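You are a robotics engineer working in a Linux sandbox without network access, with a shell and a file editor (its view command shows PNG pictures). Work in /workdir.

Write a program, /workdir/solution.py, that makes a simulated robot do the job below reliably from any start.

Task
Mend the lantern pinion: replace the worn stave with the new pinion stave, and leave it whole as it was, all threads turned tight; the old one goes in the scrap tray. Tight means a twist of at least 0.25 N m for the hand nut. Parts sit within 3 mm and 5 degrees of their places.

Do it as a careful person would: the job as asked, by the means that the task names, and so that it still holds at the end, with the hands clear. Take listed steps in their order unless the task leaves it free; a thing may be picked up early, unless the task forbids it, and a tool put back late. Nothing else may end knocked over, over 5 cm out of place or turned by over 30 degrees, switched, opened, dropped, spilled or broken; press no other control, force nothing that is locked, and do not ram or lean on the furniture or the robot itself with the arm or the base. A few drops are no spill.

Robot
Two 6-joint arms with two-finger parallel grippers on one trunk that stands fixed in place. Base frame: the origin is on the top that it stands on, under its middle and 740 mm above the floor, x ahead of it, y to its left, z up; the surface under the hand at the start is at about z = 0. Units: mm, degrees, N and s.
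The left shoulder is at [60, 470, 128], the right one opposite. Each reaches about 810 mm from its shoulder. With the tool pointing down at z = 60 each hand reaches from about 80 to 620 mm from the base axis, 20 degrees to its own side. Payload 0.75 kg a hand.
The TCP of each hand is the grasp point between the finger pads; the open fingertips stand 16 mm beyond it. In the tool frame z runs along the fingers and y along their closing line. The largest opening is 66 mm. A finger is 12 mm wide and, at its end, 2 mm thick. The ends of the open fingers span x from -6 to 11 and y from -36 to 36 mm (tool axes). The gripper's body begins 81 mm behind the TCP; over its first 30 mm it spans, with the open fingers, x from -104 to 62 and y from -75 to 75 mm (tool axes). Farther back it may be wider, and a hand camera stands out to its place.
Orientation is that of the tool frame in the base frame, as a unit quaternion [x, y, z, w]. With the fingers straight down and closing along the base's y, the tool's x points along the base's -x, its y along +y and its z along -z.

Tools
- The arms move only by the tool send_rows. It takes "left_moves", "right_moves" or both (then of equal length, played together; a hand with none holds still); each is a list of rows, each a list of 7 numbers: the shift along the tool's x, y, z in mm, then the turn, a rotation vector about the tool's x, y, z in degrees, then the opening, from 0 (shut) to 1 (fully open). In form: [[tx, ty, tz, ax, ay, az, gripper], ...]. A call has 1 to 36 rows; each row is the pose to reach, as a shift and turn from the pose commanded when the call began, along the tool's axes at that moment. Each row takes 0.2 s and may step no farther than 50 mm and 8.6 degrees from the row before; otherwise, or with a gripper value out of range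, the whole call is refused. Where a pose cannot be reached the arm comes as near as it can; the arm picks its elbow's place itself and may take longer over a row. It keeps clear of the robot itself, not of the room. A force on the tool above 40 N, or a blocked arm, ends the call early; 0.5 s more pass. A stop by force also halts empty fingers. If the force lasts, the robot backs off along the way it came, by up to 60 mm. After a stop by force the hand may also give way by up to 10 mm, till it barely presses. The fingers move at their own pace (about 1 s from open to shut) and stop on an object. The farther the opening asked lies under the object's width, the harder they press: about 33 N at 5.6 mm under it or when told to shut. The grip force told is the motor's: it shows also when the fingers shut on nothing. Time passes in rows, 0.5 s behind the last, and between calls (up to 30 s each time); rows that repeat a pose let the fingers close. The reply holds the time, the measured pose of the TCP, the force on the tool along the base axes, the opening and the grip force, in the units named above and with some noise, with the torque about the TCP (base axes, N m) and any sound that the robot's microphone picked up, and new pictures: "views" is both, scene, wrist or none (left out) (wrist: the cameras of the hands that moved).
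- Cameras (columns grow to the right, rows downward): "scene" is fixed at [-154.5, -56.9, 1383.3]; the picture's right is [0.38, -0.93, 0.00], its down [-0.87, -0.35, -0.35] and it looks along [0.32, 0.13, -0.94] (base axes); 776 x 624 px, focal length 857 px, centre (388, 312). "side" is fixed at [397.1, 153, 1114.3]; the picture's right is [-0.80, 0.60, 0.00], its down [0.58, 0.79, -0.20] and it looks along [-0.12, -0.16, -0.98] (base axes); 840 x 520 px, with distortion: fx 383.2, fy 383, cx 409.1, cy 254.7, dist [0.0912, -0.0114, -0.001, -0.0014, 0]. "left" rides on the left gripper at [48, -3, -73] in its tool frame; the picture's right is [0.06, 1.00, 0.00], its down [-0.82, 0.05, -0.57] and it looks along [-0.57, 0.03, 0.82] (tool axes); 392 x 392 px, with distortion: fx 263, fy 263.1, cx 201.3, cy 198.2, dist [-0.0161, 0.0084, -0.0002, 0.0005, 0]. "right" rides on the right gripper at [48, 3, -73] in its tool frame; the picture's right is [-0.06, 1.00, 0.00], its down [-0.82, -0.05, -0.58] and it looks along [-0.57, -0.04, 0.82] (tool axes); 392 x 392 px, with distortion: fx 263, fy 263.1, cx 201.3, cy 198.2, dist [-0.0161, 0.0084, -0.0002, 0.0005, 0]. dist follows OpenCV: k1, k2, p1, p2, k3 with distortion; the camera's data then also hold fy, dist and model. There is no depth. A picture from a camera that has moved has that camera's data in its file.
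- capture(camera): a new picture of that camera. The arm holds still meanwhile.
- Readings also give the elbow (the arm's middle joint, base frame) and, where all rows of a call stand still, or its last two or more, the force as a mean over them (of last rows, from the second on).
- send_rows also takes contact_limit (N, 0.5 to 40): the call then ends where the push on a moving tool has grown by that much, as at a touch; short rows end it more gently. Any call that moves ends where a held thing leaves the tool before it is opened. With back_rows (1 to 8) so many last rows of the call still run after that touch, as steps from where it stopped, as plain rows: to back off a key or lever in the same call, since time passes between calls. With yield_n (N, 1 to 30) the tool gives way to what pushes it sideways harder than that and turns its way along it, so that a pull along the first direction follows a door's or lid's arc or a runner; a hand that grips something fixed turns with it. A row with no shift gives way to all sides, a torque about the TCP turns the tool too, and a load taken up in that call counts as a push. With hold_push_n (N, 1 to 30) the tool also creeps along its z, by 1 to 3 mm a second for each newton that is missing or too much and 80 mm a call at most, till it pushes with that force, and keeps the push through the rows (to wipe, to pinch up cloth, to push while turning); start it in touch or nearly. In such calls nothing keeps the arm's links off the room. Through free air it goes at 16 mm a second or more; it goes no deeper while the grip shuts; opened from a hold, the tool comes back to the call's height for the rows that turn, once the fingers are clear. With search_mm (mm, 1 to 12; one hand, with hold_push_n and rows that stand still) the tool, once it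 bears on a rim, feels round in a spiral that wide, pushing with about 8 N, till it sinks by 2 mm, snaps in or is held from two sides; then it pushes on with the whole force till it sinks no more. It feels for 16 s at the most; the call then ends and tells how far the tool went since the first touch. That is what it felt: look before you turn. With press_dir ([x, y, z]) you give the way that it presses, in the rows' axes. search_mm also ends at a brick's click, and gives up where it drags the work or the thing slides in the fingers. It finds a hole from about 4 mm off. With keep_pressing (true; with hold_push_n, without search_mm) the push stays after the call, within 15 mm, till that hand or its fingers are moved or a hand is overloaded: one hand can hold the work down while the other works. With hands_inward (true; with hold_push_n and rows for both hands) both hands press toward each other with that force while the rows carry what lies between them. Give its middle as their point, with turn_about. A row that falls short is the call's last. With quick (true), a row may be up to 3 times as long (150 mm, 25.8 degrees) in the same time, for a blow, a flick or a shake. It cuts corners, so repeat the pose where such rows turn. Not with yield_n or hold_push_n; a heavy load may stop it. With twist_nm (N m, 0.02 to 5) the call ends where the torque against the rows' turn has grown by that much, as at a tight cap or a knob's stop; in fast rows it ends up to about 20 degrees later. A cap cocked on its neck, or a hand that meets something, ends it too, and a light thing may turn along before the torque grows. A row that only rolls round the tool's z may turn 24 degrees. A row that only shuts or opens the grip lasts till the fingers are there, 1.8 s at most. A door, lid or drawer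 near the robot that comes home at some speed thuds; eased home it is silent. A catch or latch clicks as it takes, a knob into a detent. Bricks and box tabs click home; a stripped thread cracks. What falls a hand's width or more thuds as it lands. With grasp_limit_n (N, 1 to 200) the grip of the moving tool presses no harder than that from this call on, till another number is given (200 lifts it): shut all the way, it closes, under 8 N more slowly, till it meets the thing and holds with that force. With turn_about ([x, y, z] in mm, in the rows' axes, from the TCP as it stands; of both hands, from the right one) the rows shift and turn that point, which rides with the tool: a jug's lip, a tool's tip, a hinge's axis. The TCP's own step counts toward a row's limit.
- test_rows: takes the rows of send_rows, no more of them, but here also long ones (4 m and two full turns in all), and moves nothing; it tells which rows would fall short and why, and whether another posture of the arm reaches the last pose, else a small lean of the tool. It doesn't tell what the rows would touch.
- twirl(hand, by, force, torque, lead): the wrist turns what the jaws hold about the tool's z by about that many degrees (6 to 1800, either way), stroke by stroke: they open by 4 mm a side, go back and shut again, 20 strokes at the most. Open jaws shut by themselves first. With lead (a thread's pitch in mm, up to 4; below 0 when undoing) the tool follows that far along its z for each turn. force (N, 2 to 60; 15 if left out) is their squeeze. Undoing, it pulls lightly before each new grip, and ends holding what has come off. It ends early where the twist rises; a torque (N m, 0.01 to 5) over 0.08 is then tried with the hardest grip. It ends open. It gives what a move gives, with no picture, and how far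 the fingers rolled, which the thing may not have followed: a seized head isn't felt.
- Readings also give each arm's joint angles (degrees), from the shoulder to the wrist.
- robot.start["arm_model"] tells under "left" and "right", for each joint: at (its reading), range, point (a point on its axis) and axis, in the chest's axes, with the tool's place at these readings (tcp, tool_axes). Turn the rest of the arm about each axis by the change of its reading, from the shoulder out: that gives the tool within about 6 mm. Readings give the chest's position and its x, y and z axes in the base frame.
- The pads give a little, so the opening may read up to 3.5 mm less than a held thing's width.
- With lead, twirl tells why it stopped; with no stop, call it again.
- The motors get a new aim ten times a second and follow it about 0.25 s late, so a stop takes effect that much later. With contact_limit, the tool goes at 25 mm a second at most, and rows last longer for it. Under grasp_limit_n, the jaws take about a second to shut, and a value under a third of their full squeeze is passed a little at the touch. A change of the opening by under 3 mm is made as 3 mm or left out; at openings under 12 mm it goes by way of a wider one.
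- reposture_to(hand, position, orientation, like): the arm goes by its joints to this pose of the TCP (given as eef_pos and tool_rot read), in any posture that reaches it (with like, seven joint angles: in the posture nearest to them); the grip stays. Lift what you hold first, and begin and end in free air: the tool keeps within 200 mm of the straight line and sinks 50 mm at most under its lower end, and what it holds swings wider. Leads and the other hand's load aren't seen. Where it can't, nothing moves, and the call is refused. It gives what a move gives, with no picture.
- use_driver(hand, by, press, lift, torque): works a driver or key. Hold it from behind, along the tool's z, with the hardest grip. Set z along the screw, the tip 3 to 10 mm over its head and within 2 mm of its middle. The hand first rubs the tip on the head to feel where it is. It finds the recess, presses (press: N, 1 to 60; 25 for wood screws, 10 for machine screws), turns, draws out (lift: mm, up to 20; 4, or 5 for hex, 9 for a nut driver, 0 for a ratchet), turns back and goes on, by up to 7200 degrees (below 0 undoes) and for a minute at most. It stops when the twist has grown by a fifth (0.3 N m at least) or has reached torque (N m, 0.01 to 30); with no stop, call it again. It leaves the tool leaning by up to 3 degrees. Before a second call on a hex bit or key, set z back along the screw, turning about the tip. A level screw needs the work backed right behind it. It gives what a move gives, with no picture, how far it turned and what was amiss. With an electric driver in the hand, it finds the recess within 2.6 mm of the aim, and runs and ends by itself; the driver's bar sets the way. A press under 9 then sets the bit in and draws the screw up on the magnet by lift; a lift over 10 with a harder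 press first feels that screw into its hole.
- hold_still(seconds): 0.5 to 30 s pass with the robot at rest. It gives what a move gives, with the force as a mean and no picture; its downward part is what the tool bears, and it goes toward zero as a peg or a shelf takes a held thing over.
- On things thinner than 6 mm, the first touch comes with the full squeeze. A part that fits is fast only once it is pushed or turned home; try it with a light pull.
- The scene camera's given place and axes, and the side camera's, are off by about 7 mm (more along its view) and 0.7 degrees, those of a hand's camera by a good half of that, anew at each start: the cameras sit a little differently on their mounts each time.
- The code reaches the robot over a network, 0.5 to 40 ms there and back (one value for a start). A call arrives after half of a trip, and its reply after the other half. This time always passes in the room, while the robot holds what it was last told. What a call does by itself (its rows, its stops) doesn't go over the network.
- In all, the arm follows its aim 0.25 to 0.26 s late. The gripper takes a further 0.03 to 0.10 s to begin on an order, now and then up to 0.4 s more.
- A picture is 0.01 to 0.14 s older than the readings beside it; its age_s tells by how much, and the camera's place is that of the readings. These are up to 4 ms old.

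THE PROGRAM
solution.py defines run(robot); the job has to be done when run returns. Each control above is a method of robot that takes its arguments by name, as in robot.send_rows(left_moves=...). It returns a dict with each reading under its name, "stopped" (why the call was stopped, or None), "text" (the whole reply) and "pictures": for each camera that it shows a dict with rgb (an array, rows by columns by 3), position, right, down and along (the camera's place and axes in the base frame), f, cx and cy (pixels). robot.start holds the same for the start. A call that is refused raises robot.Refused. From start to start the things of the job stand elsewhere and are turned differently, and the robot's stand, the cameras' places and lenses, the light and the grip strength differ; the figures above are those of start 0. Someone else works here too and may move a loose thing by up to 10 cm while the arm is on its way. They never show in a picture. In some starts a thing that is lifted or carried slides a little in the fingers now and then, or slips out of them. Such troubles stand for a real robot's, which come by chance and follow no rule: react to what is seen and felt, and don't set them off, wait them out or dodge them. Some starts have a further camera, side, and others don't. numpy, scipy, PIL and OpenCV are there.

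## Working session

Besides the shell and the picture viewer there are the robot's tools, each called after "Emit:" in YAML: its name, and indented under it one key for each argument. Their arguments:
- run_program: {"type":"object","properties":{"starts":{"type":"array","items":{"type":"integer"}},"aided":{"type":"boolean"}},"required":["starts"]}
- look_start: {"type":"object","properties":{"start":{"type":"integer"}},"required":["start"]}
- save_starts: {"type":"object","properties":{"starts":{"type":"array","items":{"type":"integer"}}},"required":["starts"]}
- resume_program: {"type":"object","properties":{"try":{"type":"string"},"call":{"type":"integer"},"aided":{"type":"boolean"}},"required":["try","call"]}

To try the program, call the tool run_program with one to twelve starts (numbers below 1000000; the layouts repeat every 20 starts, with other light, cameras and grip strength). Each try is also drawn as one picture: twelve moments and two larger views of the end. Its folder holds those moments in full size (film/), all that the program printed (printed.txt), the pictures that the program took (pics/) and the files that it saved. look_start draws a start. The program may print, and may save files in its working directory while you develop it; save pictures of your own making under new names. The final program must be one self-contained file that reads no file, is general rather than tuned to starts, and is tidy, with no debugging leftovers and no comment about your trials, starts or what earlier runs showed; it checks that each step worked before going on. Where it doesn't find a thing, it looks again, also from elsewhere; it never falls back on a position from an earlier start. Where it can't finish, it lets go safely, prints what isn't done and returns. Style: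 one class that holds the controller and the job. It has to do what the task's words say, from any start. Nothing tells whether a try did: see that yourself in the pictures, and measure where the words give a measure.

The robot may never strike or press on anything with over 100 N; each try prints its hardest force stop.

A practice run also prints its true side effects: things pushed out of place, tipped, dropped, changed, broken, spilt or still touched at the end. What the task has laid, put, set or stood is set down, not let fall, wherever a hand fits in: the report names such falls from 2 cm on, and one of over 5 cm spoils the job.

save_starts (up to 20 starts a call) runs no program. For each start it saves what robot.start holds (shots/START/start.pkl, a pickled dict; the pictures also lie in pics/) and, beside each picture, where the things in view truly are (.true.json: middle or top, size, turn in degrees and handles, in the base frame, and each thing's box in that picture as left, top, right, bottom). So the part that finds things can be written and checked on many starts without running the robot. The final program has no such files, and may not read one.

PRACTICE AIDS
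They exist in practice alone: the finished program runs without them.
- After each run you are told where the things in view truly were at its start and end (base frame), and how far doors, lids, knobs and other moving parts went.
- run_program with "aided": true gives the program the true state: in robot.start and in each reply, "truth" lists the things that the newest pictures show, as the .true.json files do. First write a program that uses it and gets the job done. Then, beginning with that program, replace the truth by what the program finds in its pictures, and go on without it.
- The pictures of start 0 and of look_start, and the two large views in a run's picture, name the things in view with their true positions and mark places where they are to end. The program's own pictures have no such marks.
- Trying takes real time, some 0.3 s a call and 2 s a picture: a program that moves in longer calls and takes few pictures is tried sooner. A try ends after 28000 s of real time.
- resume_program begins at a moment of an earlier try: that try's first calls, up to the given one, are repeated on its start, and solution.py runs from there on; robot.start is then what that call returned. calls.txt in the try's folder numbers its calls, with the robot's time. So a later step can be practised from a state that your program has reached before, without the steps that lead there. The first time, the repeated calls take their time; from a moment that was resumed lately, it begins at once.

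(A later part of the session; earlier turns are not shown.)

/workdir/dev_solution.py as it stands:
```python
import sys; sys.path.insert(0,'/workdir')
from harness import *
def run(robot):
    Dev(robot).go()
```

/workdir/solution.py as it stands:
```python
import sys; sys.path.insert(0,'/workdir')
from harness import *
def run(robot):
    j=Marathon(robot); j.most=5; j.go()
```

```bash
cd /workdir && cat harness.py dev.py | head -230; cat lg.sh hist.py
```

```text
"""dev harness: logging, overlays, checkpoints"""
from dev import *
import traceback
STD=('_eef','_tool_rot','joint','elbow','chest','moment','contact_force','grip_width','grip_force','mean force')
def refresh(s):
    s.__dict__.setdefault("shunned",[])
    for p in s.parts.values():
        p.__dict__.update(vars(KINDS[p.kind]))
        if p.name=='worn stave': p.shape=WORN_STAVE; p.tint=(ANY,-1)
def marked(run,name):
    s=PinionMender.__new__(PinionMender); s.__dict__.update(pickle.load(open(glob.glob(f'/workdir/runs/{run}/mark_{name}.pkl')[0],'rb'))); refresh(s)
    s.note=lambda *w:print(*w); return s
class Spy:
    def __init__(s,robot,job): s.r=robot; s.job=job; s.start=robot.start; s.Refused=robot.Refused
    def slip(s,n,a):
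        """dev only: lets a carried part fall, to practise the recovery"""
        j=s.job; arm=next((x for x in j.arms if x.held and x.hand+'_moves' in a),None) if n=='send_rows' and j.drops else None
        if not arm or arm.opening!=0: return None
        rows=a[arm.hand+'_moves']; key=(arm.held.name,'on' if j.doing.startswith('putting') else 'off')
        if key not in j.drops or np.abs(np.array(rows)[:,:6]).max()<0.5: return None
        todo=j.drops[key]
        if not todo or todo[0][1] and len(rows)<=5: return None
        todo[0][0]-=len(rows)
        if todo[0][0]>0: return None
        k=max(1,len(rows)+todo.pop(0)[0]); wide=min(1,(arm.width+9)/66)
        new=[list(r) for r in rows[:min(k+2,32)]]
        for r in new[k-1:]: r[6]=wide
        new+=[new[-1][:6]+[wide]]*2+[new[-1][:6]+[0.0]]
        r=s.r.send_rows(**{arm.hand+'_moves':new},views='none'); j.calls+=1
        cmd=arm.command@step(np.r_[new[-1][:3],np.radians(new[-1][3:6])]); d=gap(cmd,reading(r,arm.hand))
        r=s.r.send_rows(**{arm.hand+'_moves':[[*map(float,d[:3]),*map(float,np.degrees(d[3:])),0.0]]*2},views='none')
        j.note('INJECTED',key,'at',(j.tool(arm)@arm.held.in_hand)[:3,3].round(),'->',r[arm.hand+'_eef_pos'],r[arm.hand+'_grip_width'])
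        r['stopped']='the held thing left the tool'; return r
    def __getattr__(s,n):
        def f(**a):
            j=s.job; j.calls+=1; r=s.slip(n,a) or getattr(s.r,n)(**a)
            if r.get('truth') and r.get('pictures'):
                j.truth=r['truth']
                with open('truth.txt','a') as f: f.write(f"[{j.calls}] "+'; '.join(f"{t['name']} {t['centre']} {t.get('yaw')} {t.get('tilt')}" for t in r['truth'] if 'centre' in t)+'\n')
            odd=[l for l in r['text'].split('\n') if not any(x in l for x in STD) and not l.startswith('t:') and l.strip()]
            if odd and n!='capture' and (r.get('stopped') or not r.get('pictures') or 'heard' in r['text']):
                j.note('SAID',n,{k:v for k,v in a.items() if 'moves' not in k},' | '.join(odd))
            with open('raw.pkl','ab') as f: pickle.dump((j.calls,n,a,{k:v for k,v in r.items() if k not in('pictures','truth')},{x.hand:x.command for x in j.arms}),f)
            return r
        return f
class Dev(PinionMender):
    calls=0; nk=0; ntr=0; most=8
    def __init__(self,robot): super().__init__(Spy(robot,self))
    def note(self,*w):
        with open('log.txt','a') as f: f.write(f"[{self.calls} {self.reply.get('t',0):.0f}s] "+' '.join(str(x) for x in w)+'\n')
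        if w[0] in('held','part','found'): self.tru(w[1])
    def trouble(self,t):
        self.note('TROUBLE',t); self.ntr+=1; self.mark(f't{self.ntr}')
        if self.ntr>=self.most: raise KeyboardInterrupt
    def tru(self,name):
        p=self.parts.get(name); tn={'washer':'thick washer','new stave':'pinion stave'}.get(name,name)
        c=[t for t in getattr(self,'truth',[]) if t['name']==tn and 'centre' in t]
        T=p.T if p.T is not None else next((self.tool(a)@p.in_hand for a in self.arms if a.held is p),None)
        if c and T is not None:
            m=apply(T,UP*p.height/2); t=min(c,key=lambda t:np.linalg.norm(m-t['centre']))
            with open('log.txt','a') as f: f.write(f"      true {t['centre']} yaw {t.get('yaw')} tilt {t.get('tilt')}\n")
    def keep(self,name,pic,items):
        os.makedirs('ov',exist_ok=True); self.nk+=1; b=f'ov/{self.calls:04d}_{self.nk:03d}_{name}'
        cv2.imwrite(b+'.jpg',overlay(pic,items,2 if pic.size[0]<500 else 1,text=f'{self.calls} {name}'),[1,90])
        pickle.dump((dict(rgb=pic.rgb,f=pic.f,centre=pic.centre,dist=pic.dist,eye=pic.eye,blind=pic.blind,solids=pic.solids),
            {k:(p.T,getattr(p,'in_hand',None)) for k,p in self.parts.items()},self.stand,{a.hand:(self.tool(a),a.width) for a in self.arms},[it[1] for it in items],
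            self.state() if name in('look',) else None,pic.arm.hand),open(b+'.pkl','wb'))
    def state(self): return {k:v for k,v in self.__dict__.items() if k not in('robot','reply')}
    def mark(self,name):
        if isinstance(name,int): name=len(super().steps())-name
        d={k:v for k,v in self.__dict__.items() if k!='robot'}
        pickle.dump(d,open(f'mark_{name}.pkl','wb')); self.note('MARK',name,'call',self.calls)
    @classmethod
    def load(cls,robot,run,name):
        s=cls.__new__(cls); s.__dict__.update(pickle.load(open(glob.glob(f'/workdir/runs/{run}/mark_{name}.pkl')[0],'rb'))); s.robot=Spy(robot,s); s.ntr=0
        refresh(s)
        return s
    first=0; drops={}; doing=''
    def attempt(self,action,*args):
        self.doing=next((x[0] for x in super().steps() if x[1]==action and x[2:]==args),'')
        return super().attempt(action,*args)
    def steps(self): return super().steps()[self.first:]
    def failed(self):
        if not isinstance(sys.exc_info()[1],RuntimeError): print(traceback.format_exc()[-700:])
    def go(self,first=0):
        import io,contextlib
        self.first=first; out=io.StringIO()
        try:
            with contextlib.redirect_stdout(out): self.mend()
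        except KeyboardInterrupt: out.write('too many troubles')
        except Exception: out.write(traceback.format_exc())
        open('out.txt','w').write(out.getvalue())
        L=[l[:110] for l in out.getvalue().split('\n') if l and not l.startswith('No view')]
        print(' | '.join(l.replace('Trouble: ','') for k,l in enumerate(L) if l not in L[max(0,k-1):k])[-900:])
def repic(d):
    pic=picture(dict(rgb=d['rgb'],f=d['f'][0],fy=d['f'][1],cx=d['centre'][0]+.5,cy=d['centre'][1]+.5,dist=d['dist'],position=d['eye'][:3,3],right=d['eye'][:3,0],down=d['eye'][:3,1],along=d['eye'][:3,2]))
    pic.blind=d['blind']; pic.solids=d.get('solids',[]); return pic
def at(run,call):
    """the job and the picture as they were at a look"""
    f=sorted(glob.glob(f'/workdir/runs/{run}/ov/{call:04d}_*_look.pkl'))[0]; d=pickle.load(open(f,'rb'))
    s=PinionMender.__new__(PinionMender); s.__dict__.update(d[5]); s.reply={}
    refresh(s)
    s.note=lambda *w:print(*w); pic=repic(d[0]); pic.arm=[a for a in s.arms if a.hand==d[6]][0]; pic.sure=True
    return s,pic

CARRIES={('thread cap','off'):(24,52),('hand nut','off'):(24,52),('washer','off'):(29,60),('top disc','off'):(22,65),('worn stave','off'):(47,80),
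 ('new stave','on'):(17,45),('top disc','on'):(22,70),('washer','on'):(30,65),('hand nut','on'):(27,60),('thread cap','on'):(23,60)}
def start_number(): return int(os.getcwd().rsplit('start',1)[1].split('_')[0].split('-')[0])
def draw_drops(keys,seed):
    g=np.random.default_rng(seed); d={}
    for k in keys:
        big=g.random()<0.8; d.setdefault(k,[]).append([int(g.integers(1 if big else 8,CARRIES[k][0 if big else 1])),big])
    return d
class Marathon(Dev):
    """dev only: lets parts fall again and again, to practise the recovery"""
    plan=(('thread cap',2),('hand nut',4),('washer',1))
    def steps(self):
        S=PinionMender.steps(self); out=S[:2]
        for name,n in self.plan:
            out.append((f'taking off the {name}',self.remove,name))
            for k in range(n): out+=[('raise',self.hoist,name),('again',self.again,name)]
        return out[self.first:]
    def mark(self,name):
        if isinstance(name,int): name=len(self.steps())+self.first-name; self.ntr0=self.ntr; self.call0=self.calls
        d={k:v for k,v in self.__dict__.items() if k!='robot'}
        pickle.dump(d,open(f'mark_{name}.pkl','wb')); self.note('MARK',name,'call',self.calls)
    ntr0=0; call0=0
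    def look(self,arm):
        if self.calls-self.call0>420: raise KeyboardInterrupt
        return super().look(arm)
    def trouble(self,t):
        self.note('TROUBLE',t); self.ntr+=1; self.mark(f't{self.ntr}')
        if self.ntr-self.ntr0>=self.most: raise KeyboardInterrupt
    def hoist(self,name):
        part=self.parts[name]; self.drops={}
        if not self.holder(part):
            self.set_out(part); self.pick(part,[self.main],lambda arm:self.plan_grip(arm,part,part.T,LEANS,HOVER))
        arm=self.main; place=UP*part.seat
        yaw=self.plan_seat(arm,part,part.in_hand,place,SHAFT_TOP+18-part.seat)
        self.travel(arm,self.stand@upright(0,0,SHAFT_TOP+14,yaw)@inv(part.in_hand))
        g=np.random.default_rng(start_number()*1000+self.calls)
        self.drops={(name,'off'):[[int(g.integers(1,14)),True]]}
    def again(self,name): self.set_out(self.parts[name])
import sys,pickle,glob,json,time,os
_src='\n\n'.join(open(_f).read().strip('\n')+'\n' for _f in sorted(glob.glob('/workdir/src/[a-z]_*.py')))
_p=f'/tmp/built_{abs(hash(_src))%10**8}.py'; open(_p,'w').write(_src); exec(compile(_src,_p,'exec'))
np.set_printoptions(precision=2,suppress=True,linewidth=200)
def overlay(pic,items,scale=2.5,crop=None,text=None,blind=False):
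    rgb=pic.rgb.copy()
    if blind: rgb[pic.blind>0,2]=np.maximum(rgb[pic.blind>0,2],110)
    im=cv2.resize(rgb,None,fx=scale,fy=scale,interpolation=cv2.INTER_CUBIC)[:,:,::-1].copy()
    cols=[(0,255,0),(255,0,255),(255,255,0),(0,255,255),(0,0,255)]
    for k,it in enumerate(items):
        idx,pts,px,nr=lay(pic,it[0],it[1],it[2] if len(it)>2 else ())
        for p in px: cv2.circle(im,tuple(np.round(((p+0.5)*scale-0.5)*16).astype(int)),int(16*1.1),cols[k%5],-1,cv2.LINE_AA,4)
    if crop is not None:
        a=[int(c*scale) for c in crop]; im=im[max(a[1],0):a[3],max(a[0],0):a[2]].copy()
    if text: cv2.putText(im,text,(4,14),0,0.5,(0,255,255),1,cv2.LINE_AA)
    return im
def grid(ims,out='/workdir/view/m.png',cols=3):
    h=max(i.shape[0] for i in ims); w=max(i.shape[1] for i in ims); rows=(len(ims)+cols-1)//cols
    W=np.zeros((rows*h,cols*w,3),np.uint8)
    for k,i in enumerate(ims): W[(k//cols)*h:(k//cols)*h+i.shape[0],(k%cols)*w:(k%cols)*w+i.shape[1]]=i
    cv2.imwrite(out,W)
def stand_true(i):
    t=json.load(open(f'/workdir/shots/{i%20}/pics/000_scene.true.json'))
    c=[x for x in t['things'] if x['name']=='top disc'][0]['centre']; return upright(c[0],c[1],0)
#!/bin/bash
# lg.sh RUN:START from to [pattern to drop]
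awk -F'[[ ]' -v a=${2:-0} -v b=${3:-99999} '/^\[/{k=$2} k>=a && k<=b' runs/${1%:*}_start${1#*:}/log.txt | grep -v "${S:-  steer\|  lag}${4:+\\|$4}" | cut -c1-${W:-170}
import sys,re
# hist.py RUN:START name : changes of a thing's true place
r,s=sys.argv[1].split(':'); last=None
for l in open(f'/workdir/runs/{r}_start{s}/truth.txt'):
    c=l.split(']')[0][1:]
    v=[x.strip() for x in l.split('] ',1)[1].split(';') if sys.argv[2] in x]
    if v and v!=last: print(c,v)
    if v: last=v
```

```bash
cd /workdir && python3 hist.py 031:152 "new stave" | head -20; ./lg.sh 031:152 228 345 "steer|lag|look" | cut -c1-220
```

```text
[228 297s] chosen right [290. -41. 218.] yaw 57 lean 19 cost room ease [ 0.2  8.  48. ]
[228 297s] route right [290. -41. 242.] [ 0  2 27  1] [0. 0. 0.] [23. 15.] 22
[229 304s] MARK 6 call 229
[230 305s] look right 123 137 moved [ 0.01  0.22 -0.05] strain 0.5
[230 305s] held thread cap (37, 44) (38, 44) False [0.1 0.3 0.4] [0.3 0.  0. ] at [289.5 -37.6 223.5] 0.5 -10.4
      true [289.0, -37.0, 234.0] yaw -164.0 tilt 1
[230 305s] chosen right [ 234. -171.   33.] yaw 60 lean 18 cost room ease [-4.5 12.  16.8]
[230 305s] route right [ 234. -171.   65.] [ 0  9 18  1] [0. 0. 0.] [18. 33.] 16
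[232 305s] INJECTED ('thread cap', 'off') at [290. -38. 224.] -> [265.2, -118.0, 211.3] 0.0
[232 317s] TROUBLE the thread cap has left the fingers
[232 317s] MARK t2 call 232
[242 325s] chosen right [ 218. -185.  276.] yaw 60 lean 0 cost room ease [ 0.  25.  26.9]
[242 325s] route right [ 218. -185.  276.] [0 1] [0.] [40. 40.] 1
[244 328s] look right 486 537 moved [ 0.01  0.2  -0.12] strain 0.7
[244 328s] chosen right [ 237. -215.  241.] yaw 54 lean 0 cost room ease [ 0.  25.  33.8]
[244 328s] route right [ 237. -215.  241.] [0 1] [0.] [40. 40.] 1
[246 332s] look right 442 493 moved [ 0.04  0.05 -0.07] strain 0.3
[246 332s] spy thread cap False 17 60 credit [0.19] [ -0.2  -0.7  -0.7 278.1 -50.2 194.7]
[246 332s] spy thread cap False 11 63 credit [0.08] [ -0.   -0.   -1.  278.1 -51.5 196.5]
[246 332s] chosen right [ 130. -229.  229.] yaw 73 lean 0 cost room ease [ 0.  25.  35.5]
[246 332s] route right [ 130. -229.  229.] [0 1] [0.] [40. 40.] 1
[248 336s] look right 435 487 moved [0.36 0.11 0.23] strain 1.2
[248 336s] spy thread cap False 11 46 credit [0.08] [  0.    0.    1.  277.2 -28.9 176.5]
[248 336s] spy thread cap False 6 18 credit [0.34] [ -0.8   0.6  -0.  313.3   1.6 160.6]
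[248 336s] spy thread cap False 5 19 credit [0.22] [ -0.7   0.1  -0.7 315.6  10.7 168.9]
[248 336s] spy thread cap False 22 72 credit [0.18] [ -0.   -0.   -1.  273.1 -49.2 196.1]
[248 336s] chosen right [ 354. -203.  241.] yaw 42 lean 0 cost room ease [ 0.  25.  30.5]
[248 336s] route right [ 354. -203.  241.] [0 1] [0.] [40. 40.] 1
[250 342s] look right 229 237 moved [ 0.02  0.2  -0.22] strain 0.9
[250 342s] chosen left [246. 141. 242.] yaw -60 lean 0 cost room ease [ 0.  25.  33.1]
[250 342s] route left [246. 141. 242.] [0 1] [0.] [40. 40.] 1
[252 347s] look left 430 475 moved [ 0.28  0.06 -0.05] strain 0.7
[252 347s] spy thread cap False 21 62 credit [0.2] [  0.    0.    1.  278.2 -27.8 176. ]
[252 347s] spy thread cap False 12 54 credit [0.15] [  0.9   0.4   0.  273.  -28.4 186.7]
[252 347s] spy thread cap False 23 61 credit [0.3] [ -0.3   0.7  -0.7 279.2 -30.  194.7]
[252 347s] spy thread cap False 20 71 credit [0.15] [ -0.    0.1  -1.  284.4 -24.5 196.5]
[252 347s] chosen left [137. 151. 230.] yaw -76 lean 0 cost room ease [ 0.  25.  37.1]
[252 347s] route left [137. 151. 230.] [0 1] [0.] [40. 40.] 1
[254 351s] look left 440 499 moved [ 0.33 -0.19  0.01] strain 1.0
[254 351s] spy thread cap False 6 18 credit [0.3] [ -0.8  -0.6   0.  313.1 -84.8 160.6]
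[254 351s] spy thread cap False 8 42 credit [0.14] [ -0.7  -0.1  -0.7 281.1 -36.1 195.1]
[254 351s] chosen left [362. 130. 242.] yaw -48 lean 0 cost room ease [ 0.  25.  26.4]
[254 351s] route left [362. 130. 242.] [0 1] [0.] [40. 40.] 1
[256 357s] look left 174 179 moved [-0.46  0.05  0.15] strain 1.5
[256 357s] spy thread cap False 11 28 credit [0.28] [ -0.1  -1.    0.  635.6  86.7  10.7]
[256 357s] spy thread cap False 13 42 credit [0.29] [  0.6  -0.3  -0.7 619.3  84.1  18.8]
[256 357s] spy thread cap False 8 29 credit [0.17] [  0.    0.   -1.  623.5  83.8  19.7]
[256 357s] chosen right [ 211. -399.  241.] yaw 23 lean 0 cost room ease [ 0.  25.  28.5]
[256 357s] route right [ 211. -399.  241.] [0 1] [0.] [40. 40.] 1
[258 362s] look right 154 162 moved [ 0.03  0.18 -0.04] strain 1.0
[258 362s] chosen right [  80. -344.  229.] yaw -15 lean 0 cost room ease [ 3.  25.  26.4]
[258 362s] route right [  80. -344.  229.] [0 1] [0.] [40. 37.] 1
[260 367s] look right 132 133 moved [-0.06  0.09  0.14] strain 1.3
[260 367s] spy thread cap False 7 41 credit [0.12] [  -0.    -0.     1.    29.6 -327.9    0. ]
[260 367s] spy thread cap False 8 31 credit [0.18] [   0.5   -0.9   -0.    24.  -320.1   10.6]
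[260 367s] spy thread cap False 12 36 credit [0.19] [   0.3   -0.6   -0.7   26.5 -324.4   18.8]
[260 367s] spy thread cap False 7 34 credit [0.16] [  -0.     0.    -1.    28.4 -326.9   20. ]
[260 367s] chosen right [ 338. -388.  241.] yaw 15 lean 0 cost room ease [ 2.7 25.  33.8]
[260 367s] route right [ 338. -388.  241.] [0 1] [0.] [38. 40.] 1
[262 374s] look right 135 141 moved [-0.21  0.04  0.01] strain 0.7
[262 374s] chosen left [222. 339. 245.] yaw -38 lean 0 cost room ease [ 1.3 25.  31.8]
[262 374s] route left [222. 339. 245.] [0 1] [0.] [40. 40.] 1
[264 379s] look left 71 71 moved [-1.06 -0.36  1.23] strain 3.4
[264 379s] chosen left [117. 361. 230.] yaw -61 lean 0 cost room ease [ 0.  25.  26.9]
[264 379s] route left [117. 361. 230.] [0 1] [0.] [40. 40.] 1
[266 384s] look left 390 444 moved [ 0.16 -0.11 -0.34] strain 0.8
[266 384s] chosen left [344. 324. 242.] yaw -27 lean 0 cost room ease [ 0.  25.  34.7]
[266 384s] route left [344. 324. 242.] [0 1] [0.] [40. 40.] 1
[268 389s] look left 25 25 moved [0. 0. 0.] strain 1.9
[268 389s] spy thread cap False 43 66 credit [0.55] [  0.   -0.    1.  648.5 286.3  -0.1]
[268 389s] spy thread cap False 43 72 credit [0.5] [ -1.    0.2  -0.  651.6 286.2  10.7]
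[268 389s] spy thread cap False 36 74 credit [0.38] [ -0.3  -0.6  -0.7 646.3 294.   18.7]
[268 389s] spy thread cap False 39 67 credit [0.49] [ -0.    0.   -1.  644.1 286.7  19.9]
[268 389s] chosen left [492. 277. 145.] yaw 3 lean 30 cost room ease [10.8 25.  32.1]
[268 389s] route left [492. 277. 145.] [0 1] [0.] [40. 32.] 1
[270 395s] look left 13 13 moved [0. 0. 0.] strain 0.2
[270 395s] spy thread cap False 24 64 credit [0.3  0.02] [  0.   -0.    1.  667.3 308.2   0.2]
[270 395s] spy thread cap False 40 75 credit [0.37 0.13] [ -0.1   1.    0.  655.2 295.5  10.4]
[270 395s] spy thread cap False 31 64 credit [0.43 0.04] [  0.6  -0.4  -0.7 643.2 312.   18.7]
[270 395s] spy thread cap False 20 68 credit [0.18 0.  ] [ -0.   -0.   -1.  668.7 308.4  20. ]
[270 395s] chosen left [172.  -8. 247.] yaw -51 lean 15 cost room ease [ 2.  25.  40.5]
[270 395s] route left [172.  -8. 247.] [0 1] [0.] [32. 40.] 1
[272 402s] look left 480 524 moved [ 0.09  0.11 -0.18] strain 0.7
[272 402s] spy thread cap False 14 64 credit [0.11] [ -0.   -0.    1.  270.6 -38.2 175.9]
[272 402s] spy thread cap False 11 37 credit [0.21] [ -0.9   0.4   0.  281.6 -32.9 186.5]
[272 402s] spy thread cap False 16 48 credit [0.25] [ -0.4   0.6  -0.7 273.6 -40.2 194.6]
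[272 402s] spy thread cap False 10 69 credit [0.07] [ -0.    0.   -1.  272.4 -38.5 196. ]
[272 402s] chosen left [196. -45. 212.] yaw -50 lean 15 cost room ease [ 3.3 25.  40.7]
[272 402s] route left [196. -45. 212.] [0 1] [0.] [40. 40.] 1
[274 406s] look left 403 444 moved [-0.03  0.18 -0.08] strain 0.5
[274 406s] chosen left [183. -12. 200.] yaw -101 lean 15 cost room ease [ 2.  25.  49.7]
[274 406s] route left [183. -12. 200.] [0 1] [0.] [40. 37.] 1
[276 411s] look left 176 185 moved [ 0.27 -0.21  0.22] strain 0.8
[276 411s] spy thread cap False 37 65 credit [0.41] [  -0.    -0.     1.    23.7 -321.5    0.7]
[276 411s] spy thread cap False 43 72 credit [0.51] [   0.8    0.6   -0.    17.8 -326.5   10.8]
[276 411s] spy thread cap False 30 61 credit [0.49] [  -0.1    0.7   -0.7   25.4 -325.6   18.9]
[276 411s] spy thread cap False 38 70 credit [0.39] [  -0.    -0.    -1.    25.7 -317.9   19.9]
[276 411s] chosen left [  84. -175.  145.] yaw -112 lean 30 cost room ease [12.1 25.  22.9]
[276 411s] route left [  84. -175.  145.] [0 1] [0.] [31. 40.] 1
[278 417s] look left 0 0 moved [0. 0. 0.] strain 0.0
[278 417s] spy thread cap False 34 66 credit [0.26 0.42] [   0.     0.     1.    20.9 -324.8   -0.3]
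[278 417s] spy thread cap False 57 66 credit [0.76 0.58] [   0.8    0.5   -0.    15.4 -329.1   10. ]
[278 417s] spy thread cap False 44 64 credit [0.56 0.36] [   0.1   -0.7   -0.7   22.7 -316.1   18.2]
[278 417s] spy thread cap False 23 67 credit [0.22 0.41] [  -0.    -0.    -1.    24.  -316.8   20.4]
[278 417s] found thread cap False [   0.8    0.5    0.    15.4 -329.1    9.7]
      true [26.0, -320.0, 11.0] yaw -58.0 tilt 90
[278 417s] route left [351. 470. 330.] [0 9 1] [0. 0.] [40. 40.] 11
[280 429s] chosen right [  31. -319.   16.] yaw 33 lean -34 cost room ease [ 8.8  5.9 31.3]
[280 429s] route right [  31. -319.   61.] [0 1] [0.] [40. 27.] 1
[281 429s] SAID send_rows {'views': 'none'} right hand out of reach, approached as far as the arm can: row 16 (row 16: the arm would meet the robot's body; short by 4.0 m
[281 434s] TROUBLE the right hand was stopped on its way (out of reach)
[281 434s] MARK t3 call 281
[281 434s] route left [351. 470. 330.] [0 1] [0.] [40. 40.] 1
[282 436s] route right [ 351. -470.  330.] [0 1] [0.] [32. 40.] 1
[283 441s] chosen right [  31. -319.   16.] yaw 33 lean -34 cost room ease [ 8.8  5.9 31.3]
[283 441s] route right [  31. -319.   61.] [0 1] [0.] [40. 32.] 1
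[285 448s] look right 0 0 moved [0. 0. 0.] strain 0.0
[285 448s] part thread cap 40 48 [36.0, 32.5, 32.5, -4.0] [-0.3  2.3  2.5] [ 0.4 -0.   0. ] [  16.3 -325.9   10. ]
      true [26.0, -320.0, 11.0] yaw -58.0 tilt 90
[293 454s] look right 0 0 moved [0. 0. 0.] strain 0.0
[293 454s] part thread cap 54 60 [51.0, 47.5, 35.5, -10.5] [-0.4  0.3  0. ] [ 0.6 -0.1  0. ] [  16.1 -325.6   10.4]
      true [26.0, -320.0, 11.0] yaw -58.0 tilt 90
[313 470s] look right 0 0 moved [0. 0. 0.] strain 0.0
[313 470s] held thread cap (14, 29) (23, 43) True [-2.3 -0.4 -0.1] [-0.1 -0.9  0. ] at [  17.2 -327.1   38.4] 89.3 63.2
      true [27.0, -322.0, 37.0] yaw -58.0 tilt 90
[313 470s] chosen right [ 269. -181.   30.] yaw 9 lean 56 cost room ease [-1.6 12.  36.8]
[313 470s] route right [ 269. -181.   62.] [ 0  4 36  1] [0. 0. 0.] [32. 31.] 30
[316 488s] look right 52 59 moved [ 0.13 -0.06  0.04] strain 0.7
[316 488s] held thread cap (29, 30) (41, 42) True [2.8 0.2 0. ] [-0.4 -0.9 -0. ] at [ 276.5 -180.    41.5] 1.0 8.8
      true [276.0, -180.0, 51.0] yaw -4.0 tilt 1
[340 506s] look right 55 62 moved [-0.    0.12  0.09] strain 1.0
[340 506s] part thread cap 56 61 [53.5, 50.0, 38.0, -23.0] [-0.2  0.1 -0.4] [-0.  -0.1 -0. ] [ 276.2 -179.4   11.6]
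      true [277.0, -179.0, 22.0] yaw -4.0 tilt 0
[340 506s] MARK 7 call 340
[340 506s] route right [290. -41. 223.] [ 0  3 23  1] [0. 0. 0.] [17. 17.] 29
[342 517s] look right 198 222 moved [ 0.12  0.12 -0.29] strain 0.6
[342 517s] part hand nut 81 102 [70.5] [-0.2 -0.1  0.8] [ -0.1  -0.  -30.2] [289.7 -40.9 176.8]
      true [290.0, -40.0, 185.0] yaw -90.0 tilt 0
```

```bash
cd /workdir && python3 - <<'E'
import re
last=None
for l in open('runs/031_start152/truth.txt'):
    c=l.split(']')[0][1:]
    v=[x.strip() for x in l.split('] ',1)[1].split(';') if 'pinion stave' in x]
    v=[x for x in v if abs(float(re.findall(r'-?\d+\.?\d*',x)[1])+40)>60]
    v=[re.sub(r'\] \S+ ','] ',x) for x in v]
    if v and v!=last: print(c,v); last=v
E
```

```text
2 ['pinion stave [300.0, -245.0, 55.0] 0']
1096 ['pinion stave [350.0, -262.0, 20.0] 90']
```

```bash
cd /workdir && ./lg.sh 031:152 1075 1125 | cut -c1-200; grep -n "^\[108\|^\[109" runs/031_start152/truth.txt | cut -c1-600
```

```text
[1080 1449s] chosen right [291. -41. 188.] yaw 57 lean 15 cost room ease [ 0.2  8.  42.6]
[1080 1449s] route right [291. -41. 240.] [ 0 32  1] [0.  0.3] [27. 21.] 38
[1081 1458s] MARK 18 call 1081
[1082 1459s] look right 162 184 moved [-0.42 -0.68 -0.08] strain 2.2
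[1082 1459s] held washer (70, 73) (71, 73) False [ 0.2  0.1 -0.1] [ 0.5 -0.4  0. ] at [292.1 -39.4 220.6] 0.8 -10.1
      true [291.0, -38.0, 225.0] yaw -100.0 tilt 1
[1082 1459s] chosen right [ 214. -190.   32.] yaw 61 lean 14 cost room ease [-4.2 12.  21.2]
[1082 1459s] route right [ 214. -190.   64.] [ 0  8 17  1] [0. 0. 0.] [20. 35.] 20
[1084 1459s] INJECTED ('washer', 'off') at [292. -39. 221.] -> [255.1, -121.5, 209.6] 0.0
[1084 1468s] TROUBLE the washer has left the fingers
[1084 1468s] MARK t9 call 1084
[1094 1476s] chosen right [ 210. -190.  275.] yaw 61 lean 0 cost room ease [ 0. 25. 27.]
[1094 1476s] route right [ 210. -190.  275.] [0 1] [0.] [40. 40.] 1
[1096 1479s] look right 548 626 moved [ 0.01 -0.19  0.26] strain 1.3
[1096 1479s] spy washer True 37 80 credit [0.34] [  0.    0.    1.  290.9 -40.7 170.1]
[1096 1479s] spy washer False 75 76 credit [0.91] [  -0.1    0.     1.   266.3 -256.    12.2]
[1096 1479s] spy washer False 76 83 credit [0.64] [  1.   -0.   -0.  163.8 -68.6  21.6]
[1096 1479s] chosen right [ 218. -303.  125.] yaw 46 lean 15 cost room ease [ 1.  25.  38.2]
[1096 1479s] route right [ 218. -303.  125.] [0 1] [0.] [40. 40.] 1
[1098 1492s] look right 355 401 moved [-0.17 -0.07  0.13] strain 1.5
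[1098 1492s] spy washer False 50 76 credit [0.44 0.89] [  -0.    -0.1    1.   267.9 -251.5   12.2]
[1098 1492s] spy washer False 38 72 credit [0.34 0.22] [   0.3    0.9   -0.1  255.8 -266.1   33.7]
[1098 1492s] chosen right [137. -88. 144.] yaw 35 lean 0 cost room ease [ 2.  25.  49.3]
[1098 1492s] route right [137. -88. 144.] [0 1] [0.] [40. 40.] 1
[1100 1497s] look right 298 352 moved [ 0.06 -0.12  0.33] strain 1.2
[1100 1497s] spy washer False 33 87 credit [0.28 0.16] [ -0.    0.    1.  178.9 -47.2  11.9]
[1100 1497s] spy washer False 41 89 credit [0.36 0.57] [ -1.    0.2  -0.1 172.8 -72.4  21.6]
[1100 1497s] chosen right [ 237. -216.  258.] yaw 54 lean 0 cost room ease [ 0.  25.  30.4]
[1100 1497s] route right [ 237. -216.  258.] [0 1] [0.] [40. 40.] 1
[1102 1502s] look right 505 581 moved [-0.11 -0.2  -0.07] strain 1.1
[1102 1502s] spy washer True 26 76 credit [0.22] [  0.    0.    1.  290.9 -40.5 169.2]
[1102 1502s] spy washer False 65 73 credit [0.85] [  -0.1    0.     1.   265.5 -256.    12.1]
[1102 1502s] spy washer False 46 54 credit [0.73] [   1.     0.     0.   209.7 -105.    33.5]
[1102 1502s] chosen right [ 218. -303.  125.] yaw 46 lean 15 cost room ease [ 1.  25.  38.1]
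[1102 1502s] route right [ 218. -303.  125.] [0 1] [0.] [40. 40.] 1
[1104 1516s] look right 341 398 moved [-0.08  0.03  0.11] strain 1.3
[1104 1516s] spy washer False 53 76 credit [0.49 0.87] [  -0.1   -0.1    1.   267.9 -251.6   12.3]
[1104 1516s] spy washer False 42 72 credit [0.5  0.11] [   0.4    0.9   -0.1  256.  -266.    33.7]
[1104 1516s] found washer False [   0.     0.     1.   267.6 -252.    12.3]
      true [265.0, -254.0, 23.0] yaw 134.0 tilt 161
[1104 1516s] chosen right [ 182. -348.  250.] yaw 44 lean 0 cost room ease [ 0.  25.  27.1]
[1104 1516s] route right [ 182. -348.  250.] [0 1] [0.] [40. 40.] 1
[1106 1521s] look right 434 494 moved [-0.15 -0.03  0.01] strain 1.2
[1106 1521s] spy thread cap False 44 72 credit [0.43] [  -0.     0.     1.   246.5 -293.9   12. ]
[1106 1521s] spy thread cap False 42 59 credit [0.57] [  -0.8    0.6   -0.   253.1 -299.6   22.5]
[1106 1521s] spy thread cap False 39 63 credit [0.43] [   0.5    0.5   -0.7  239.8 -300.3   30.6]
[1106 1521s] spy thread cap False 34 64 credit [0.27] [   0.    -0.    -1.   244.  -295.1   31.8]
[1106 1521s] chosen right [ 238. -347.  113.] yaw 84 lean 15 cost room ease [ 3.3 25.  37.9]
[1106 1521s] route right [ 238. -347.  113.] [0 1] [0.] [40. 40.] 1
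[1108 1528s] look right 436 514 moved [ 0.18 -0.37 -0.03] strain 1.6
[1108 1528s] spy thread cap False 38 71 credit [0.4  0.46] [   0.     0.     1.   243.9 -293.6   11.9]
[1108 1528s] spy thread cap False 55 72 credit [0.73 0.56] [  -0.8    0.5    0.   253.  -298.8   22.3]
[1108 1528s] spy thread cap False 43 74 credit [0.43 0.3 ] [  -0.4   -0.6   -0.7  249.  -288.3   31.2]
[1108 1528s] spy thread cap False 20 63 credit [0.18 0.22] [  -0.     0.    -1.   245.1 -285.6   31.9]
[1108 1528s] found thread cap False [  -0.8    0.5    0.   253.  -298.8   22.4]
      true [245.0, -293.0, 23.0] yaw 59.0 tilt 90
[1108 1528s] chosen right [ 235. -300.  283.] yaw 43 lean 0 cost room ease [ 1.3 25.  24.9]
[1108 1528s] route right [ 235. -300.  283.] [0 1] [0.] [40. 40.] 1
[1110 1533s] look right 363 391 moved [-0.08 -0.01  0.08] strain 1.3
[1110 1533s] spy new stave False 5 16 credit [0.26] [   0.    -0.     1.   390.7 -323.2   12.1]
[1110 1533s] spy new stave False 28 60 credit [0.4] [ -0.   -0.    1.  303.4 -97.4  45.1]
[1110 1533s] spy new stave False 18 19 credit [0.78] [   1.     0.     0.   279.4 -121.9   20.3]
[1110 1533s] chosen right [ 341. -167.  108.] yaw 113 lean 15 cost room ease [ 8.  25.  51.1]
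[1110 1533s] route right [ 341. -167.  108.] [0 1] [0.] [40. 40.] 1
[1112 1545s] look right 402 485 moved [ 0.84 -0.5  -0.33] strain 2.3
[1112 1545s] spy new stave False 0 0 credit [0.   0.12] [   0.     0.     1.   389.5 -221.2   12. ]
[1112 1545s] spy new stave False 31 64 credit [0.35 0.07] [   0.    -0.     1.   346.3 -117.4   45.1]
[1112 1545s] spy new stave False 37 71 credit [0.47 0.33] [   1.     0.    -0.   279.2 -124.    55.2]
[1112 1545s] MARK 19 call 1112
[1112 1545s] route left [351. 470. 330.] [0 1] [0.] [40. 40.] 1
[1113 1548s] route right [ 351. -470.  330.] [0 1] [0.] [40. 40.] 1
138:[1082] pinion stave [300.0, -245.0, 55.0] -90.0 0; pinion stave [290.0, -81.0, 104.0] -90.0 0; pinion stave [325.0, -60.0, 104.0] -90.0 0; pinion stave [325.0, -19.0, 104.0] -90.0 0; pinion stave [290.0, 1.0, 104.0] -90.0 0; pinion stave [254.0, -19.0, 104.0] -90.0 0; top disc [290.0, -40.0, 151.0] -90.0 0; thick washer [291.0, -38.0, 225.0] -100.0 1; hand nut [281.0, -157.0, 21.0] 1.0 0; thread cap [245.0, -293.0, 23.0] 59.0 90; worn stave [254.0, -61.0, 104.0] -90.0 0; pinion stand [290.0, -40.0, 109.0] -90.0 0; pinion repair board [345.0, -40.0, 12.0] -90.0 0; scrap tray [260.0, 230.0, 
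139:[1096] pinion stave [350.0, -262.0, 20.0] -154.0 90; pinion stave [290.0, -81.0, 104.0] -90.0 0; pinion stave [325.0, -60.0, 104.0] -90.0 0; pinion stave [325.0, -19.0, 104.0] -90.0 0; pinion stave [290.0, 1.0, 104.0] -90.0 0; pinion stave [254.0, -19.0, 104.0] -90.0 0; top disc [290.0, -40.0, 151.0] -90.0 0; thick washer [265.0, -254.0, 23.0] 134.0 161; hand nut [281.0, -157.0, 21.0] 1.0 0; thread cap [245.0, -293.0, 23.0] 59.0 90; worn stave [254.0, -61.0, 104.0] -90.0 0; pinion stand [290.0, -40.0, 109.0] -90.0 0; pinion repair board [345.0, -40.0, 12.0] -90.0 0; scrap tray [260.0, 230.
140:[1098] pinion stave [350.0, -262.0, 20.0] -154.0 90; pinion stave [290.0, -81.0, 104.0] -90.0 0; pinion stave [325.0, -60.0, 104.0] -90.0 0; pinion stave [325.0, -19.0, 104.0] -90.0 0; pinion stave [290.0, 1.0, 104.0] -90.0 0; pinion stave [254.0, -19.0, 104.0] -90.0 0; top disc [290.0, -40.0, 151.0] -90.0 0; thick washer [265.0, -254.0, 23.0] 134.0 161; hand nut [281.0, -157.0, 21.0] 1.0 0; thread cap [245.0, -293.0, 23.0] 59.0 90; worn stave [254.0, -61.0, 104.0] -90.0 0; pinion stand [290.0, -40.0, 109.0] -90.0 0; pinion repair board [345.0, -40.0, 12.0] -90.0 0; scrap tray [260.0, 230.
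```

```bash
cd /workdir && cp -r src old/src_032 && cp dev_solution.py solution.py
```

```text
(no output)
```

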